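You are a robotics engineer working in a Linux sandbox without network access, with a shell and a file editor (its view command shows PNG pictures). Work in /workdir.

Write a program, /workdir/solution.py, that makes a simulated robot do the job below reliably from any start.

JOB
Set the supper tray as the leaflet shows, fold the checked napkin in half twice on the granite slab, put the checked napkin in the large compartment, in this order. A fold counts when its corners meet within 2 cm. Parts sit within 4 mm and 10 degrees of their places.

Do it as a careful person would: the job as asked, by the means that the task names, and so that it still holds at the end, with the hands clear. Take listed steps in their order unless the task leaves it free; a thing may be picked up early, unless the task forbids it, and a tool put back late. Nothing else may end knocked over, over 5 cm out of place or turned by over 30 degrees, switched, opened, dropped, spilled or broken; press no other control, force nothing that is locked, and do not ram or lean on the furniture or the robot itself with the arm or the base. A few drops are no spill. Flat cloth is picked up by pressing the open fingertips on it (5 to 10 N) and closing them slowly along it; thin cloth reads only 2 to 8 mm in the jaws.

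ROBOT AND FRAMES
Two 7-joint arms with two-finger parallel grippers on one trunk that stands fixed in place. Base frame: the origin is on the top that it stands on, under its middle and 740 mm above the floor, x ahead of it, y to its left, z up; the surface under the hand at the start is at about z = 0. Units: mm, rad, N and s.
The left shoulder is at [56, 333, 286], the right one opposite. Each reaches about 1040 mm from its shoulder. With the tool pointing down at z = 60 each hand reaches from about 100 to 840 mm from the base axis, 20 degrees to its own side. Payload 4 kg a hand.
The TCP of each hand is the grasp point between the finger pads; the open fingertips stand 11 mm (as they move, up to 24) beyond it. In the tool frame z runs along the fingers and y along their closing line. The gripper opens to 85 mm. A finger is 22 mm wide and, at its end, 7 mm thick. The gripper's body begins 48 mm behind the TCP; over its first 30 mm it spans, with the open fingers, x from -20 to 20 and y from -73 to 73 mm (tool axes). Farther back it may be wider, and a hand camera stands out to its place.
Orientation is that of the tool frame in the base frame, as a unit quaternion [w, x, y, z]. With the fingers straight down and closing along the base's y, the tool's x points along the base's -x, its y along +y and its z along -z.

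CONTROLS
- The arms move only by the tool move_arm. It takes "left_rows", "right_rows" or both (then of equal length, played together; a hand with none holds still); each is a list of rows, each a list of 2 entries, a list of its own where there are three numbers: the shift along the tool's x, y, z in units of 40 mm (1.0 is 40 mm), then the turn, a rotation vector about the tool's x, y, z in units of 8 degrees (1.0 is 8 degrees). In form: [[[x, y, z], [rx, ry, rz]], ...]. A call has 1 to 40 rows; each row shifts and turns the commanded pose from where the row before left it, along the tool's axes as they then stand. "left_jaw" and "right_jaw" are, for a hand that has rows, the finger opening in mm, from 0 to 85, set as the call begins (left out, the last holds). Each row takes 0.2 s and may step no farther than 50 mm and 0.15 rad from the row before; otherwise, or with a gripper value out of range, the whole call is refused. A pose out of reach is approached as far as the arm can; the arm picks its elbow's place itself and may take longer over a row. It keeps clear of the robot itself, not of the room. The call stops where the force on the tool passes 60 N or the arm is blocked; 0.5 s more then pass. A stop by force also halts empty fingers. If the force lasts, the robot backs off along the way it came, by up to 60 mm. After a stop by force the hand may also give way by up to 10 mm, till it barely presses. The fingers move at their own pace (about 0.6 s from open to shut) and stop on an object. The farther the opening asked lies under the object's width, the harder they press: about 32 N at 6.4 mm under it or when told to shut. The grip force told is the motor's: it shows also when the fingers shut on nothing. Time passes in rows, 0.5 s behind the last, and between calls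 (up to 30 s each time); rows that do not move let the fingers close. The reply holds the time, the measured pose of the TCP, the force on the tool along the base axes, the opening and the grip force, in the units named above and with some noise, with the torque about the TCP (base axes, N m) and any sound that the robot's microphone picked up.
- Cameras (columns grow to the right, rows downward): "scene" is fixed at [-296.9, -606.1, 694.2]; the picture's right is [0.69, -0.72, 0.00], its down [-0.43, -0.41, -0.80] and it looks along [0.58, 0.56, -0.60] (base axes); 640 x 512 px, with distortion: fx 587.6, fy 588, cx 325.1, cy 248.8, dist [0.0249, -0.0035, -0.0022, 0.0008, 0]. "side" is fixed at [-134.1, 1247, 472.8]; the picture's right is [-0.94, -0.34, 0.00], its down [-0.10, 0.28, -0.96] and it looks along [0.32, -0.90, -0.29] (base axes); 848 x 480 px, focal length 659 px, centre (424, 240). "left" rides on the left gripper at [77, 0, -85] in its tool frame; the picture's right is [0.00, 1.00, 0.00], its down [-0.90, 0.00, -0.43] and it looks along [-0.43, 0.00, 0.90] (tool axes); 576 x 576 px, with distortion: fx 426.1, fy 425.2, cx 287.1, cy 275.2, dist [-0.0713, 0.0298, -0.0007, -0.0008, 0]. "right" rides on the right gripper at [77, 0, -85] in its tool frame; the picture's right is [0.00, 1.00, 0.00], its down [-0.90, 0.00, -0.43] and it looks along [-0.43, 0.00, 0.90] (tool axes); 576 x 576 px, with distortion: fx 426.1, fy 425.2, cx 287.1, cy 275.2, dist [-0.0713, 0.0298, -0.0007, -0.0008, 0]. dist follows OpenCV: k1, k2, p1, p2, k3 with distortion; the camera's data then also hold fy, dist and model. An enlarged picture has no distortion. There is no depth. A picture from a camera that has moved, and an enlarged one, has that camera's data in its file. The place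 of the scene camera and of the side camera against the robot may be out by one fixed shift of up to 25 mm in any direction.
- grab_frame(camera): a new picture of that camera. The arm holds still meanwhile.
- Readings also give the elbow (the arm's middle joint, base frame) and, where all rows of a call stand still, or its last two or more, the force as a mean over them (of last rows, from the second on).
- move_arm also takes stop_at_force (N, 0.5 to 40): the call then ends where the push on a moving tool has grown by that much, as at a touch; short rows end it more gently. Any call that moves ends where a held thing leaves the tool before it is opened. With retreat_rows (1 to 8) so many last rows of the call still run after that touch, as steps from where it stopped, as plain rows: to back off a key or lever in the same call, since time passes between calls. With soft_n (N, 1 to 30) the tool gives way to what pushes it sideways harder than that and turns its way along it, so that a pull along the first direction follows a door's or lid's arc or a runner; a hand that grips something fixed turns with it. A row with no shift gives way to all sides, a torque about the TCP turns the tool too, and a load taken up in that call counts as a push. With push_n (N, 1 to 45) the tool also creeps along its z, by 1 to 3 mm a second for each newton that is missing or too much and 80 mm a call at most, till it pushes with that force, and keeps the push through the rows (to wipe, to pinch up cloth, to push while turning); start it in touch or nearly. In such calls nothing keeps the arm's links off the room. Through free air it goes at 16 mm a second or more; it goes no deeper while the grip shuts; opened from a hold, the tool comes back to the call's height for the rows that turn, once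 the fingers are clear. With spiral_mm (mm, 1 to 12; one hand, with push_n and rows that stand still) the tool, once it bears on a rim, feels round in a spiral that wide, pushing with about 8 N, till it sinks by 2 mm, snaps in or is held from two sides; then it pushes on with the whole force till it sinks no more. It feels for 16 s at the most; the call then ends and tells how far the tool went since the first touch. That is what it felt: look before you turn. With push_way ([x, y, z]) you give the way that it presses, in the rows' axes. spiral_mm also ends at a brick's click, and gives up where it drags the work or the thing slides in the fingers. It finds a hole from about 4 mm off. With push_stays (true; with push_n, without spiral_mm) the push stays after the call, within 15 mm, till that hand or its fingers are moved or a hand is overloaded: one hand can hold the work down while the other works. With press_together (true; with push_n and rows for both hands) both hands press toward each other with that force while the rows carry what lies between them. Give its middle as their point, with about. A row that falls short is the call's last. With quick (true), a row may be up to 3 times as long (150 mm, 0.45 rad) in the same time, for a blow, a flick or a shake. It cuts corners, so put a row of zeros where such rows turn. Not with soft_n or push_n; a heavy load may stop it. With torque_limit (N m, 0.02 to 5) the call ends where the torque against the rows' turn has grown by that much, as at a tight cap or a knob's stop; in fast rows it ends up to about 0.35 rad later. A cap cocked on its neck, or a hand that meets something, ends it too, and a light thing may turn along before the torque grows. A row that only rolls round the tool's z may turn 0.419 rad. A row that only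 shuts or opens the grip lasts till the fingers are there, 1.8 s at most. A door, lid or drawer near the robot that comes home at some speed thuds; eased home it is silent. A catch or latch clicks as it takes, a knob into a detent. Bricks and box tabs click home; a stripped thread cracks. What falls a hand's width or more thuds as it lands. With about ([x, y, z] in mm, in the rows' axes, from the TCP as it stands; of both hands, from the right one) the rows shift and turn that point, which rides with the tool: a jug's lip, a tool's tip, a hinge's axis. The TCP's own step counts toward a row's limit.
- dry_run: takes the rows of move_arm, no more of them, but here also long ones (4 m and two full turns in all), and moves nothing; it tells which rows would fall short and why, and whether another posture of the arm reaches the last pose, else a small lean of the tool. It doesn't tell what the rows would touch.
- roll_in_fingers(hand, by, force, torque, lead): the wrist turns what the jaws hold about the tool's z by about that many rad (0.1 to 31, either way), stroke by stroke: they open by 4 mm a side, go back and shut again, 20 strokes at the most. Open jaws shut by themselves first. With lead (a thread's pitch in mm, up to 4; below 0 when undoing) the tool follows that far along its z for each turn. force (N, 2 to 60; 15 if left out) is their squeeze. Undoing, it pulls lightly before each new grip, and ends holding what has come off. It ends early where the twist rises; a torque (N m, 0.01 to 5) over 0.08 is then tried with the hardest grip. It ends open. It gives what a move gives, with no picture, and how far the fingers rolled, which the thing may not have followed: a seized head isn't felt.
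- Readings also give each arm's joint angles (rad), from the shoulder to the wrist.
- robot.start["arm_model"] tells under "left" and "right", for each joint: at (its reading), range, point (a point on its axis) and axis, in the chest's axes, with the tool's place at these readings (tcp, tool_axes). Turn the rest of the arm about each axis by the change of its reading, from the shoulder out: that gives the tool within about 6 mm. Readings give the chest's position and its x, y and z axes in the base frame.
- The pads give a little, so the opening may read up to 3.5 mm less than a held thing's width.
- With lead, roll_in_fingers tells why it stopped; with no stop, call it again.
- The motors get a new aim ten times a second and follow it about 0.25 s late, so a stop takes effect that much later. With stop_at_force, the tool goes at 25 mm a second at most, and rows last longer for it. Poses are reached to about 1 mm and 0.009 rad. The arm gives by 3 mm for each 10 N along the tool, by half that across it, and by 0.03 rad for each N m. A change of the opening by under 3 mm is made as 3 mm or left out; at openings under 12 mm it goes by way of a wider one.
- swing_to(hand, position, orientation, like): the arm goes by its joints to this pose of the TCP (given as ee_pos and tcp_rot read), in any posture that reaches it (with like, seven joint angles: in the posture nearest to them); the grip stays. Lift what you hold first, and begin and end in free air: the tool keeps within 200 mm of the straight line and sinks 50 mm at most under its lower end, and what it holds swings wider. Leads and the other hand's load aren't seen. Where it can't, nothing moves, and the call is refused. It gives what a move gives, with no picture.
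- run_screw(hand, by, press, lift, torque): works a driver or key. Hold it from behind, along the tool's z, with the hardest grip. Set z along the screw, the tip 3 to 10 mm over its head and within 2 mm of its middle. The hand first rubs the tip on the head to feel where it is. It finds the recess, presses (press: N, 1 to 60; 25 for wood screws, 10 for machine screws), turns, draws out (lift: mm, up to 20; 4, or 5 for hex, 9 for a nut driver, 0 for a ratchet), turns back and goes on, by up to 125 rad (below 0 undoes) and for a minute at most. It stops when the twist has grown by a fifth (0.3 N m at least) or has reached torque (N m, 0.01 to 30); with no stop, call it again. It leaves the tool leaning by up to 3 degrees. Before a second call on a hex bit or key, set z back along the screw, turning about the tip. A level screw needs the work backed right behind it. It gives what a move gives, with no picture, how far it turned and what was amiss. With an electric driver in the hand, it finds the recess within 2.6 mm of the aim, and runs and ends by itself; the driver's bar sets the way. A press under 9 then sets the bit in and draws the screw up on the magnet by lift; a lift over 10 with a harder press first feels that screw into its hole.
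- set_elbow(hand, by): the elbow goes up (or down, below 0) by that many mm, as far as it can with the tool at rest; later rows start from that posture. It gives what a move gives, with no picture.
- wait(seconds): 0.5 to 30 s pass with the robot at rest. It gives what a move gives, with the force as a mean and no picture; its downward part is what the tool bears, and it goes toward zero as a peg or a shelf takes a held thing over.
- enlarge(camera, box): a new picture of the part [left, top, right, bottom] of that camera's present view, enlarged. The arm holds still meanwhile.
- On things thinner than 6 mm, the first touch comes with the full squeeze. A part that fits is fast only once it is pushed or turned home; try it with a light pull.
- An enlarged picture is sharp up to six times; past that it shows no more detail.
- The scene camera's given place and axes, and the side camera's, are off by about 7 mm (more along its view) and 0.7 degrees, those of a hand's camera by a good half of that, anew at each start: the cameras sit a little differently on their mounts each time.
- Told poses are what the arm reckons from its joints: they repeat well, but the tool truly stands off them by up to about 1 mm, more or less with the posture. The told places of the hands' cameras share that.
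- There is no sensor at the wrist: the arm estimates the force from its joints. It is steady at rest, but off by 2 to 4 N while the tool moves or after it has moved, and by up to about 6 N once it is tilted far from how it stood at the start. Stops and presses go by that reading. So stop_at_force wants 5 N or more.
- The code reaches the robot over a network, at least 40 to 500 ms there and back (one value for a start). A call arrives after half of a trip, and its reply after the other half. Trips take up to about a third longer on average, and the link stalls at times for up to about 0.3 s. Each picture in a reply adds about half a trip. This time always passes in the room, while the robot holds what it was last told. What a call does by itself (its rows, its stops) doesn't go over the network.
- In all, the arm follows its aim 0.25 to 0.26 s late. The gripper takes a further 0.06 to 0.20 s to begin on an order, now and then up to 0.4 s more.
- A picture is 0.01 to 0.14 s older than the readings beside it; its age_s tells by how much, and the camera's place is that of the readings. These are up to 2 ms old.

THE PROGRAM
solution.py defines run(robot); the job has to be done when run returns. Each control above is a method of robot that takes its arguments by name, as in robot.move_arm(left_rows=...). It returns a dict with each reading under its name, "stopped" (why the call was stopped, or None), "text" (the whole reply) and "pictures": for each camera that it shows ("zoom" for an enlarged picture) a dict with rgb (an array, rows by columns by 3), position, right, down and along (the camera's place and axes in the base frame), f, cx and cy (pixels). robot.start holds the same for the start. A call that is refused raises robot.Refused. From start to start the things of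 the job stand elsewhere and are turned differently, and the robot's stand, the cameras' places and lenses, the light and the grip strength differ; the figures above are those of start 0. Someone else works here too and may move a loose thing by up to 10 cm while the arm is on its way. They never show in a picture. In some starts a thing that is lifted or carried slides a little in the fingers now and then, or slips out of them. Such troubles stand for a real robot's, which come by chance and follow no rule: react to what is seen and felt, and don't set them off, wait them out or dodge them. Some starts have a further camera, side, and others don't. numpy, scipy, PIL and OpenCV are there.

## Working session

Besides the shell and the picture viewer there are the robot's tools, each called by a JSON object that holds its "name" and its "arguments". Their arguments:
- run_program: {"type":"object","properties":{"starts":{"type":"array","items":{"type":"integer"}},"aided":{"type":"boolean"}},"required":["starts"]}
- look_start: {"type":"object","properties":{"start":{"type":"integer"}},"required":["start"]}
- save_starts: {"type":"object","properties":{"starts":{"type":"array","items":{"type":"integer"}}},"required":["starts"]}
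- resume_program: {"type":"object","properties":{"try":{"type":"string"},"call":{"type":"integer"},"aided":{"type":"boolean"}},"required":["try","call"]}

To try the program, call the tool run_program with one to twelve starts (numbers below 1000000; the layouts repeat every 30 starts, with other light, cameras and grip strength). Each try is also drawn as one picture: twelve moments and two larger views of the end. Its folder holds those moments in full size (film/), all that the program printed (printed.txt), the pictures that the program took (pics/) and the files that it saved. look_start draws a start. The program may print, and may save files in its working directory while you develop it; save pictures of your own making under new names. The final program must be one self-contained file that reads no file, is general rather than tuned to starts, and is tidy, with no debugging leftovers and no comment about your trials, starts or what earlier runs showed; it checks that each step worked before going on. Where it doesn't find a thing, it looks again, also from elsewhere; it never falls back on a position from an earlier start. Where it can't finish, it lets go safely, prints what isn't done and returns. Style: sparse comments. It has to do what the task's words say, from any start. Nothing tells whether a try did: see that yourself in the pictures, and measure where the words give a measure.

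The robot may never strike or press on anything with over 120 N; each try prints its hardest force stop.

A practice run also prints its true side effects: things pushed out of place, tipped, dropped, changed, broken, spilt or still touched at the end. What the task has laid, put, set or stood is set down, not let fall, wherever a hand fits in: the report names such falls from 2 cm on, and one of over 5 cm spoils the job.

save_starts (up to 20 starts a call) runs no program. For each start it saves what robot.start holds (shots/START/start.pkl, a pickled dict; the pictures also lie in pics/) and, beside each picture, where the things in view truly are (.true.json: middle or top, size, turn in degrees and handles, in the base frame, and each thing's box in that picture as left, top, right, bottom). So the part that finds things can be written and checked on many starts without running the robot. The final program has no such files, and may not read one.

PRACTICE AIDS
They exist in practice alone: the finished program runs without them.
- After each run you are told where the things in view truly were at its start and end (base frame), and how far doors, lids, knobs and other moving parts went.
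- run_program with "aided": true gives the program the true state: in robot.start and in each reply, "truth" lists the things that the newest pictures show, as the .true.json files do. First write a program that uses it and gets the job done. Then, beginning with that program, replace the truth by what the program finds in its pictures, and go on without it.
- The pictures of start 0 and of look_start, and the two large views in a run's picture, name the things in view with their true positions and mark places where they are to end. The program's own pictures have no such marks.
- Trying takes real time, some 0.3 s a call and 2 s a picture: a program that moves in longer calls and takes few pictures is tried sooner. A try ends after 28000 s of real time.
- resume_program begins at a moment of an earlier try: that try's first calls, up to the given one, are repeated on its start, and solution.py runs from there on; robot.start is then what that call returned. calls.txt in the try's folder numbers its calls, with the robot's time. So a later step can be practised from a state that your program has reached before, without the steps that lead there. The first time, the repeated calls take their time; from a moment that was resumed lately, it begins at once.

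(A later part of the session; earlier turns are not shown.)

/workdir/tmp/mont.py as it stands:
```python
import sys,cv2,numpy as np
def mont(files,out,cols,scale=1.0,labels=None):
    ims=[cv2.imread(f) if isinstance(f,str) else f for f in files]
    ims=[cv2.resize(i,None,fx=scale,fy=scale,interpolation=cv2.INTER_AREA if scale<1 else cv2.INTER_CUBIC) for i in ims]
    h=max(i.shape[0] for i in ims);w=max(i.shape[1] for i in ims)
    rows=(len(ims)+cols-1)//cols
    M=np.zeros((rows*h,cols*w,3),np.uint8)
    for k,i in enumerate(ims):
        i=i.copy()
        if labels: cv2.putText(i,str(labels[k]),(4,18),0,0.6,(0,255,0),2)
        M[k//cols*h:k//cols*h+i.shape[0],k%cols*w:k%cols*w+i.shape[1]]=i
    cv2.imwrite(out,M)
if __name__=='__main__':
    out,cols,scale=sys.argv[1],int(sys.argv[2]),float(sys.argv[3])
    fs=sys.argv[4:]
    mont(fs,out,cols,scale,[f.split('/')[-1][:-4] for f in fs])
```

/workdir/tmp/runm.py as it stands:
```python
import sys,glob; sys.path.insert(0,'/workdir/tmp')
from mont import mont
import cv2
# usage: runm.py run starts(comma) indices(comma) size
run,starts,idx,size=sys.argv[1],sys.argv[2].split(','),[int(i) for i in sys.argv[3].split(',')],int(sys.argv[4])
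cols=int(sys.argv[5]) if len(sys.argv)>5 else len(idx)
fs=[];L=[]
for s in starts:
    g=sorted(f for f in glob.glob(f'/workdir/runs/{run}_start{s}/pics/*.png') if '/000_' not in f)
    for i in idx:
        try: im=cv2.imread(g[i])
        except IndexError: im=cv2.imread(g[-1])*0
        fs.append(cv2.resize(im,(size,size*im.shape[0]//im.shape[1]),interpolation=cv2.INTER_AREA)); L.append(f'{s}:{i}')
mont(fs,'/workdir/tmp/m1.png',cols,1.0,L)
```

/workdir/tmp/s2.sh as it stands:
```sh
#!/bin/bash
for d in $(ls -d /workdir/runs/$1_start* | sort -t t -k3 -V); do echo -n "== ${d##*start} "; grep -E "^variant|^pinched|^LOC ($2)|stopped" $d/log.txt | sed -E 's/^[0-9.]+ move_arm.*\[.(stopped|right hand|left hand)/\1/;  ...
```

```bash
cd /workdir; tmp/s2.sh 015 "one|two sp|miss" | cut -c1-170; for s in 2524 2554 2584; do grep -E "push_n|^LOC (mid|held)" runs/015_start$s/log.txt | sed -E 's/.*\{.right_rows.: 2, //; s/ q .*//'; done; grep -E "^LOC (mid|held)" runs/014_start2161/log.txt;  python tmp/runm.py 015 2524,2554,2584,2614 0,1 370 4
```

```text
== 2524 variant ('edge', 0, 0, 58, 10);pinched 1.6;one 40.0 0.53 K1-K3 [ 40 -49] K2-K4 [-16 11];
== 2554 variant ('edge', 0, -4, 58, 10);pinched 1.6;one 42.0 0.49 K1-K3 [ 33 -74] K2-K4 [ -8 -73];
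== 2584 variant ('edge', 0, -8, 45, 15);pinched 2.0;one 29.0 0.54 K1-K3 [20 -2] K2-K4 [-15 14];variant tilt 30;pinched 0.0;two spread 321 top 29.0 open 0.53 ;
== 2614 variant ('edge', 1, -4, 58, 10);pinched 1.5;one 43.0 0.58 K1-K3 [ 44 -43] K2-K4 [ 2 -30];
== 2644 variant ('edge', 0, -5, 75, 0);pinched 1.7;one 41.0 0.5 K1-K3 [ 1 -31] K2-K4 [-11 -55];
== 2674 variant ('loop', 0, 0, 18, 20);pinched 1.5;one 31.0 0.56 K1-K3 [ 33 -64] K2-K4 [ -4 -15];
== 2704 variant ('loop', 0, 25, 18, 20);pinched 1.7;one 44.0 0.52 K1-K3 [17 -2] K2-K4 [ 0 -54];
== 2734 variant ('loop', 0, 25, 12, 5);pinched 1.7;one 29.0 0.57 K1-K3 [ 27 -45] K2-K4 [ 3 -28];
== 2764 variant ('loop', 0, 12, 30, 12);pinched 2.0;one 40.0 0.49 K1-K3 [ 10 -54] K2-K4 [-15 -66];
== 2794 variant ('lift', 14, 44, 0, 0);pinched 1.9;one 40.0 0.51 K1-K3 [ 37 -39] K2-K4 [-11 -15];
== 2824 variant ('lift', 14, 60, 25, 0);pinched 1.7;one 34.0 0.54 K1-K3 [ 31 -61] K2-K4 [-11 1];
== 2854 variant ('lift', 35, 60, 15, 0);pinched 1.5;one 40.0 0.53 K1-K3 [ 34 -24] K2-K4 [-18 18];
'push_n': 7} -> [220.7, -672.6, 32.1] F [-0.1, 1.1, 3.8] gap 35.8 0.3
'push_n': 7, 'right_jaw': 0.0} -> [221.0, -673.2, 33.4] F [1.0, -0.2, 7.2] gap 1.6 22.6
LOC mid [[110, 211, 20], [324, 28, 16], [-20, 300, 9], [304, 308, 9]] 48.0 0.74 K1-K3 [130 -89] K2-K4 [  20 -280]
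LOC held [[23, 255, 9], [287, 319, 9], [-20, 303, 9], [303, 308, 9]] 41.0 0.52 K1-K3 [ 43 -48] K2-K4 [-16  11]
'push_n': 7} -> [220.8, -672.6, 32.1] F [2.5, -0.9, 1.8] gap 36.4 0.7
'push_n': 7, 'right_jaw': 0.0} -> [222.2, -673.2, 33.4] F [2.0, -1.6, 6.9] gap 1.6 42.9
LOC mid [[78, 196, 40], [307, 13, 24], [-20, 297, 9], [305, 304, 9]] 43.0 0.73 K1-K3 [  98 -101] K2-K4 [   2 -291]
LOC held [[5, 224, 38], [291, 234, 10], [-25, 299, 9], [299, 307, 9]] 39.0 0.49 K1-K3 [ 30 -75] K2-K4 [ -8 -73]
'push_n': 7} -> [221.3, -672.2, 31.5] F [1.2, 0.6, 5.8] gap 36.7 0.6
'push_n': 7, 'right_jaw': 0.0} -> [222.3, -673.1, 32.9] F [3.6, 0.9, 7.9] gap 2.0 33.6
LOC mid [[116, 218, 62], [315, 8, 35], [-17, 302, 9], [306, 309, 9]] 62.0 0.74 K1-K3 [133 -84] K2-K4 [   9 -301]
LOC held [[19, 260, 61], [290, 324, 9], [-19, 310, 9], [304, 310, 9]] 61.0 0.54 K1-K3 [ 38 -50] K2-K4 [-14  14]
'push_n': 8} -> [467.9, -760.6, 33.1] F [0.1, -1.0, 5.4] gap 37.8 0.8
'push_n': 8, 'right_jaw': 0.0} -> [468.7, -760.5, 32.8] F [0.1, -1.3, 7.8] gap 0.0 25.5
LOC mid [[3, 17, 12], [3, 3, 9], [-13, 309, 9], [0, 324, 9]] 29.0 0.53 K1-K3 [  16 -292] K2-K4 [   3 -321]
LOC held [[3, 17, 12], [3, 3, 9], [-13, 309, 9], [0, 324, 9]] 29.0 0.53 K1-K3 [  16 -292] K2-K4 [   3 -321]
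LOC mid [[91, 219, 46], [329, 26, 24], [-19, 300, 9], [305, 312, 9]] 47.0 0.73 K1-K3 [110 -81] K2-K4 [  24 -286]
LOC held [[-2, 231, 28], [295, 325, 9], [-20, 301, 9], [304, 313, 9]] 33.0 0.53 K1-K3 [ 18 -70] K2-K4 [-9 12]
```

View /workdir/tmp/m1.png

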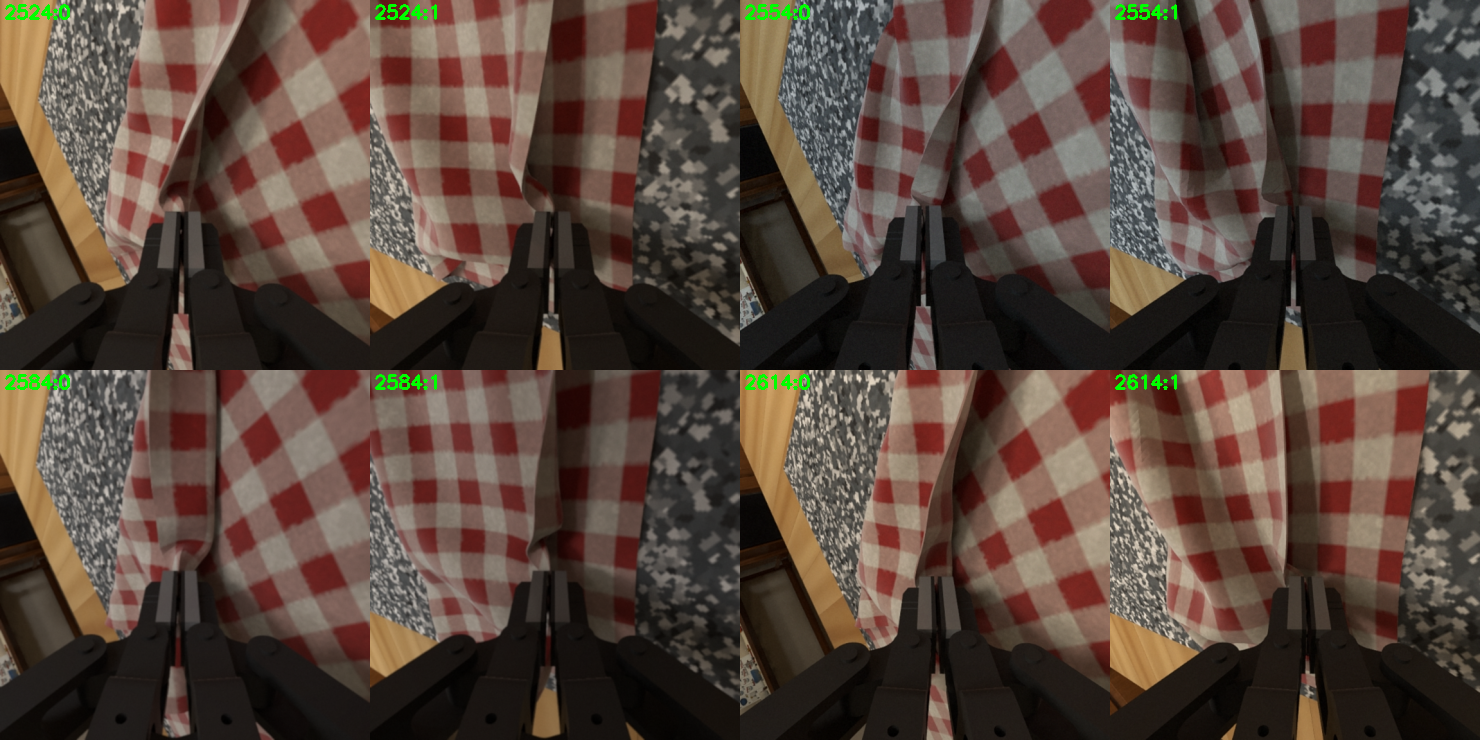

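```bash
cd /workdir; ls; ls dev tmp runs | head -150; wc -l dev/*.py
```

```text
dev
pics
runs
shots
solution.py
start0
tmp
dev:
a_motion.py
b_view.py
kin_test.py
x1.py
x10.py
x11.py
x12.py
x2.py
x3.py
x4.py
x5.py
x6.py
x7.py
x8.py
x9.py
xl.py
xlib.py
xm.py

runs:
003_start0
004_start3
005_start12
005_start3
005_start33
005_start35
005_start4
005_start5
006_start12
006_start3
006_start33
006_start35
006_start4
006_start5
007_start27
007_start29
007_start3
007_start33
007_start34
007_start35
007_start4
007_start5
008_start3
008_start33
008_start34
008_start35
008_start4
008_start5
009_start304
009_start334
009_start364
009_start394
009_start424
009_start454
009_start484
009_start514
009_start544
009_start574
010_start366
010_start396
010_start426
010_start456
010_start486
010_start516
010_start546
010_start576
010_start606
010_start636
010_start666
010_start696
011_start1021
011_start1051
011_start1081
011_start1111
011_start1141
011_start1171
011_start901
011_start931
011_start961
011_start991
012_start1441
012_start1471
012_start1501
012_start1531
012_start1561
012_start1591
012_start1621
012_start1651
012_start1681
012_start1711
012_start1741
012_start1771
013_start1801
013_start1831
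013_start1861
013_start1891
013_start1921
013_start1951
013_start1981
013_start2011
013_start2041
013_start2071
013_start2101
013_start2131
014_start2161
014_start2191
014_start2221
014_start2251
014_start2281
014_start2311
014_start2341
014_start2371
014_start2401
014_start2431
014_start2461
014_start2491
015_start2524
015_start2554
015_start2584
015_start2614
015_start2644
015_start2674
015_start2704
015_start2734
015_start2764
015_start2794
015_start2824
015_start2854

tmp:
log.txt
m1.png
mk_start1801
mk_start1831
mk_start1861
mk_start1891
mk_start1951
mk_start2161
mk_start2191
mk_start2221
mk_start2251
mk_start2311
mk_start2521
mk_start2524
mk_start2584
mk_start2611
mk_start2614
mk_start2674
mk_start2701
  206 dev/a_motion.py
   39 dev/b_view.py
   39 dev/kin_test.py
   38 dev/x1.py
   69 dev/x10.py
   54 dev/x11.py
   57 dev/x12.py
   23 dev/x2.py
   15 dev/x3.py
   15 dev/x4.py
   20 dev/x5.py
   26 dev/x6.py
   31 dev/x7.py
   37 dev/x8.py
   30 dev/x9.py
  192 dev/xl.py
   91 dev/xlib.py
   49 dev/xm.py
 1031 total
```

```bash
cd /workdir; cat dev/a_motion.py dev/b_view.py
```

```text
import cv2
import numpy as np
from scipy import ndimage
from scipy.optimize import least_squares
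from scipy.spatial.transform import Rotation

UP = np.array([0.0, 0.0, 1.0])
TOOL_DOWN = np.diag([-1.0, 1.0, -1.0])
STILL = [[0.0, 0.0, 0.0], [0.0, 0.0, 0.0]]
TIP = 24.0  # closed fingertips beyond the TCP


class Trouble(Exception):
    """A step that did not work out."""


def unit(v):
    v = np.asarray(v, float)
    return v / max(np.linalg.norm(v), 1e-9)


def norm(v):
    return float(np.linalg.norm(v))


def at(xy, z):
    return np.array([xy[0], xy[1], z], float)


def heading(v):
    return float(np.degrees(np.arctan2(v[1], v[0])))


def way(degrees):
    return np.array([np.cos(np.radians(degrees)), np.sin(np.radians(degrees)), 0.0])


def wrap(degrees):
    return (degrees + 180.0) % 360.0 - 180.0


def turn(axis, degrees):
    return Rotation.from_rotvec(unit(axis) * np.radians(degrees)).as_matrix()


def tool(yaw, pitch=0.0):
    """Fingers down with the camera facing `yaw`; pitch swings the fingertips that way."""
    return turn(UP, yaw) @ turn([0, -1, 0], pitch) @ TOOL_DOWN


def reach_of_tips(gap):
    return float(np.interp(gap, [0, 20, 40, 60, 85], [23.7, 23.9, 21.9, 18.5, 10.6]))


def subdivide(pose, poses, step, twist=0.13):
    """The poses with enough others between them to keep each step short."""
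    p0, r0 = pose
    out = []
    for p1, r1 in poses:
        rot = Rotation.from_matrix(r0.T @ r1).as_rotvec()
        n = int(max(1, np.ceil(norm(p1 - p0) / step), np.ceil(norm(rot) / twist)))
        between = Rotation.from_rotvec(np.arange(1, n + 1)[:, None] / n * rot).as_matrix()
        out += [(p0 + (p1 - p0) * (i + 1) / n, r0 @ between[i]) for i in range(n)]
        p0, r0 = p1, r1
    return out


class Chain:
    """Kinematics of one arm, for many postures at once."""

    def __init__(self, start, side):
        model = start["arm_model"][side]
        origin, chest = np.array(start["chest position"]), np.array(start["chest axes"])
        self.rest = np.array(model["at"])
        self.limits = np.array(model["range"])
        self.points = np.array(model["point"]) @ chest + origin
        self.axes = np.array([unit(a) for a in model["axis"]]) @ chest
        self.tcp = np.array(model["tcp"]) @ chest + origin
        self.frame = Rotation.from_matrix((np.array(model["tool_axes"]) @ chest).T).as_matrix()
        self.skews = [np.cross(np.eye(3), a) for a in self.axes]
        self.base = self.points[0]

    def forward(self, q):
        r, t = np.tile(np.eye(3), (len(q), 1, 1)), np.zeros((len(q), 3))
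        points, axes = np.zeros((2, len(q), 7, 3))
        for i, k in enumerate(self.skews):
            points[:, i], axes[:, i] = r @ self.points[i] + t, r @ self.axes[i]
            d = (q[:, i] - self.rest[i])[:, None, None]
            r = r @ (np.eye(3) + np.sin(d) * k + (1 - np.cos(d)) * (k @ k))
            t = points[:, i] - r @ self.points[i]
        return r @ self.tcp + t, r @ self.frame, points, axes

    def approach(self, q, pose, rounds):
        """Least joint motion toward a pose, as the arm's own controller goes."""
        for i in range(rounds + 1):
            p, r, points, axes = self.forward(q)
            error = np.hstack([(pose[0] - p) / 300,
                               Rotation.from_matrix(pose[1] @ r.transpose(0, 2, 1)).as_rotvec()])
            if i == rounds:
                return q, np.linalg.norm(error, axis=1) * 300, points
            jac = np.concatenate([np.cross(axes, p[:, None] - points) / 300, axes], axis=2)
            gram = jac.transpose(0, 2, 1) @ jac + 1e-4 * np.eye(6)
            dq = (jac @ np.linalg.solve(gram, error[..., None]))[..., 0]
            q = q + dq / np.maximum(1, np.abs(dq).max(axis=1, keepdims=True) / 0.4)

    def strain(self, q, miss, points):
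        """0 for an easy posture; 1 and more is not to be used."""
        room = np.minimum(q - self.limits[:, 0], self.limits[:, 1] - q)
        room[:, 3] = np.minimum(room[:, 3], (q[:, 3] - 0.25) / 2)
        tight = np.array([0.35, 0.25, 0.35, 0.03, 0.35, 0.08, 0.35])
        easy = np.array([0.9, 0.8, 0.9, 0.14, 0.9, 0.3, 0.8])
        joints = np.clip((easy - room) / (easy - tight), 0, None).max(axis=1)
        elbow = np.clip((520 - points[:, 3, 2]) / 260, 0, None)
        return np.maximum.reduce([joints, elbow, np.clip(miss / 2 - 0.5, 0, None)])

    def postures(self, pose):
        wrist = pose[0] - 310 * pose[1][:, 2] - self.base
        lean = heading(np.cross(self.axes[1], UP))
        q1 = self.rest[0] + np.radians(wrap(heading(wrist) - lean)) * np.sign(self.axes[0, 2])
        seeds = np.array([[q1 + 0.5 * s * k, 0.6, s, 1.6, 0.0, q6, q7] for s, k in
                          ((0, 0), (0.7, 1), (0.7, -1), (-0.7, 1), (-0.7, -1))
                          for q6 in (0.9, -0.4) for q7 in (-1.5, 1.5)])
        q, miss, points = self.approach(seeds, pose, 22)
        q = np.radians(wrap(np.degrees(q)))
        return q[(self.strain(q, miss, points) < 1) & (q[:, 1] > -0.6)]

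    def follow(self, q, poses):
        """The worst strain on the way through the poses, from each posture in q."""
        worst = np.zeros(len(q))
        for pose in poses:
            before = q
            q, miss, points = self.approach(q, pose, 2)
            jump = np.clip(np.abs(q - before).max(axis=1) / 0.35 - 1, 0, None)
            worst = np.maximum.reduce([worst, self.strain(q, miss, points), jump])
            if worst.min() >= 1:
                break
        return worst

    def plan(self, poses, near):
        """The posture from which the poses are followed best, and its strain."""
        q = self.postures(poses[0])
        if not len(q):
            return None, np.inf
        strain = self.follow(q, subdivide(poses[0], poses, 40))
        rank = strain + 0.02 * np.linalg.norm(q - near, axis=1) + 0.08 * np.abs(q[:, 2]) + 9 * (strain >= 1)
        best = int(np.argmin(rank))
        return q[best], float(strain[best])


class Hand:
    """One arm with its gripper and camera."""

    def __init__(self, robot, readings, side):
        self.robot, self.readings, self.side = robot, readings, side
        self.chain = Chain(robot.start, side)

    def read(self, name):
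        return np.array(self.readings[f"{self.side}_{name}"], float)

    @property
    def pose(self):
        w, x, y, z = self.read("tcp_rot")
        return self.read("ee_pos"), Rotation.from_quat([x, y, z, w]).as_matrix()

    @property
    def joints(self):
        return self.read("joint angles")

    @property
    def gap(self):
        return float(self.read("finger_gap"))

    def call(self, control, **arguments):
        reply = getattr(self.robot, control)(**arguments)
        self.readings.update(reply)
        return reply

    def rows(self, rows, jaw=None, **options):
        if jaw is not None:
            options[f"{self.side}_jaw"] = float(np.clip(jaw, 0, 85))
        return self.call("move_arm", **{f"{self.side}_rows": rows}, **options)

    def stay(self, count=1, **options):
        return self.rows([STILL] * count, **options)

    def move(self, poses, step=40.0, settle=0, **options):
        """Through the poses in straight lines; returns why it was stopped, or None."""
        p0, r0 = self.pose
        rows = []
        for p, r in subdivide((p0, r0), poses, step):
            spin = np.degrees(Rotation.from_matrix(r0.T @ r).as_rotvec())
            rows.append([(r0.T @ (p - p0) / 40).tolist(), (spin / 8).tolist()])
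            p0, r0 = p, r
        rows += [STILL] * settle
        for i in range(0, len(rows), 40):
            reply = self.rows(rows[i:i + 40], **options)
            if reply["stopped"]:
                return reply["stopped"]
            if "out of reach" in reply["text"] and norm(self.pose[0] - p0) > 4:
                return "out of reach"
        return None

    def swing(self, pose, q):
        x, y, z, w = Rotation.from_matrix(pose[1]).as_quat()
        return self.call("swing_to", hand=self.side, position=pose[0].tolist(),
                         orientation=[w, x, y, z], like=q.tolist())


class View:
    """A picture with the place and the lens of its camera."""

    def __init__(self, picture):
        self.rgb = np.ascontiguousarray(picture["rgb"], np.uint8)
        self.position = np.array(picture["position"], float)
        axes = np.array([picture["right"], picture["down"], picture["along"]], float)
        self.axes = Rotation.from_matrix(axes.T).as_matrix()
        self.focal = np.array([picture["f"], picture.get("fy") or picture["f"]], float)
        self.centre = np.array([picture["cx"], picture["cy"]], float) - PIXEL
        self.dist = np.array(picture.get("dist") or [0.0] * 5, float)

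    def project(self, points):
        local = (np.asarray(points, float) - self.position) @ self.axes
        xy = local[..., :2] / np.maximum(local[..., 2:], 1.0)
        x, y = xy[..., 0], xy[..., 1]
        r2 = np.minimum(x * x + y * y, 1.6)
        k1, k2, p1, p2, k3 = self.dist
        radial = 1 + r2 * (k1 + r2 * (k2 + r2 * k3))
        bent = np.stack([x * radial + 2 * p1 * x * y + p2 * (r2 + 2 * x * x),
                         y * radial + 2 * p2 * x * y + p1 * (r2 + 2 * y * y)], axis=-1)
        return bent * self.focal + self.centre

    def rays(self, pixels):
        flat = ((np.asarray(pixels, float) - self.centre) / self.focal).reshape(-1, 1, 2)
        xy = cv2.undistortPoints(flat, np.eye(3), self.dist).reshape(np.shape(pixels))
        return np.concatenate([xy, np.ones_like(xy[..., :1])], axis=-1) @ self.axes.T

    def locate(self, pixels, z):
        """Where the pixels' rays meet the level z."""
        rays = self.rays(pixels)
        return self.position + rays * ((z - self.position[2]) / np.minimum(rays[..., 2:], -1e-3))

    def sample(self, points, image=None):
        image = self.rgb if image is None else image
        pixels = self.project(points).astype(np.float32)
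        return cv2.remap(image, pixels[..., 0], pixels[..., 1], cv2.INTER_LINEAR)
```

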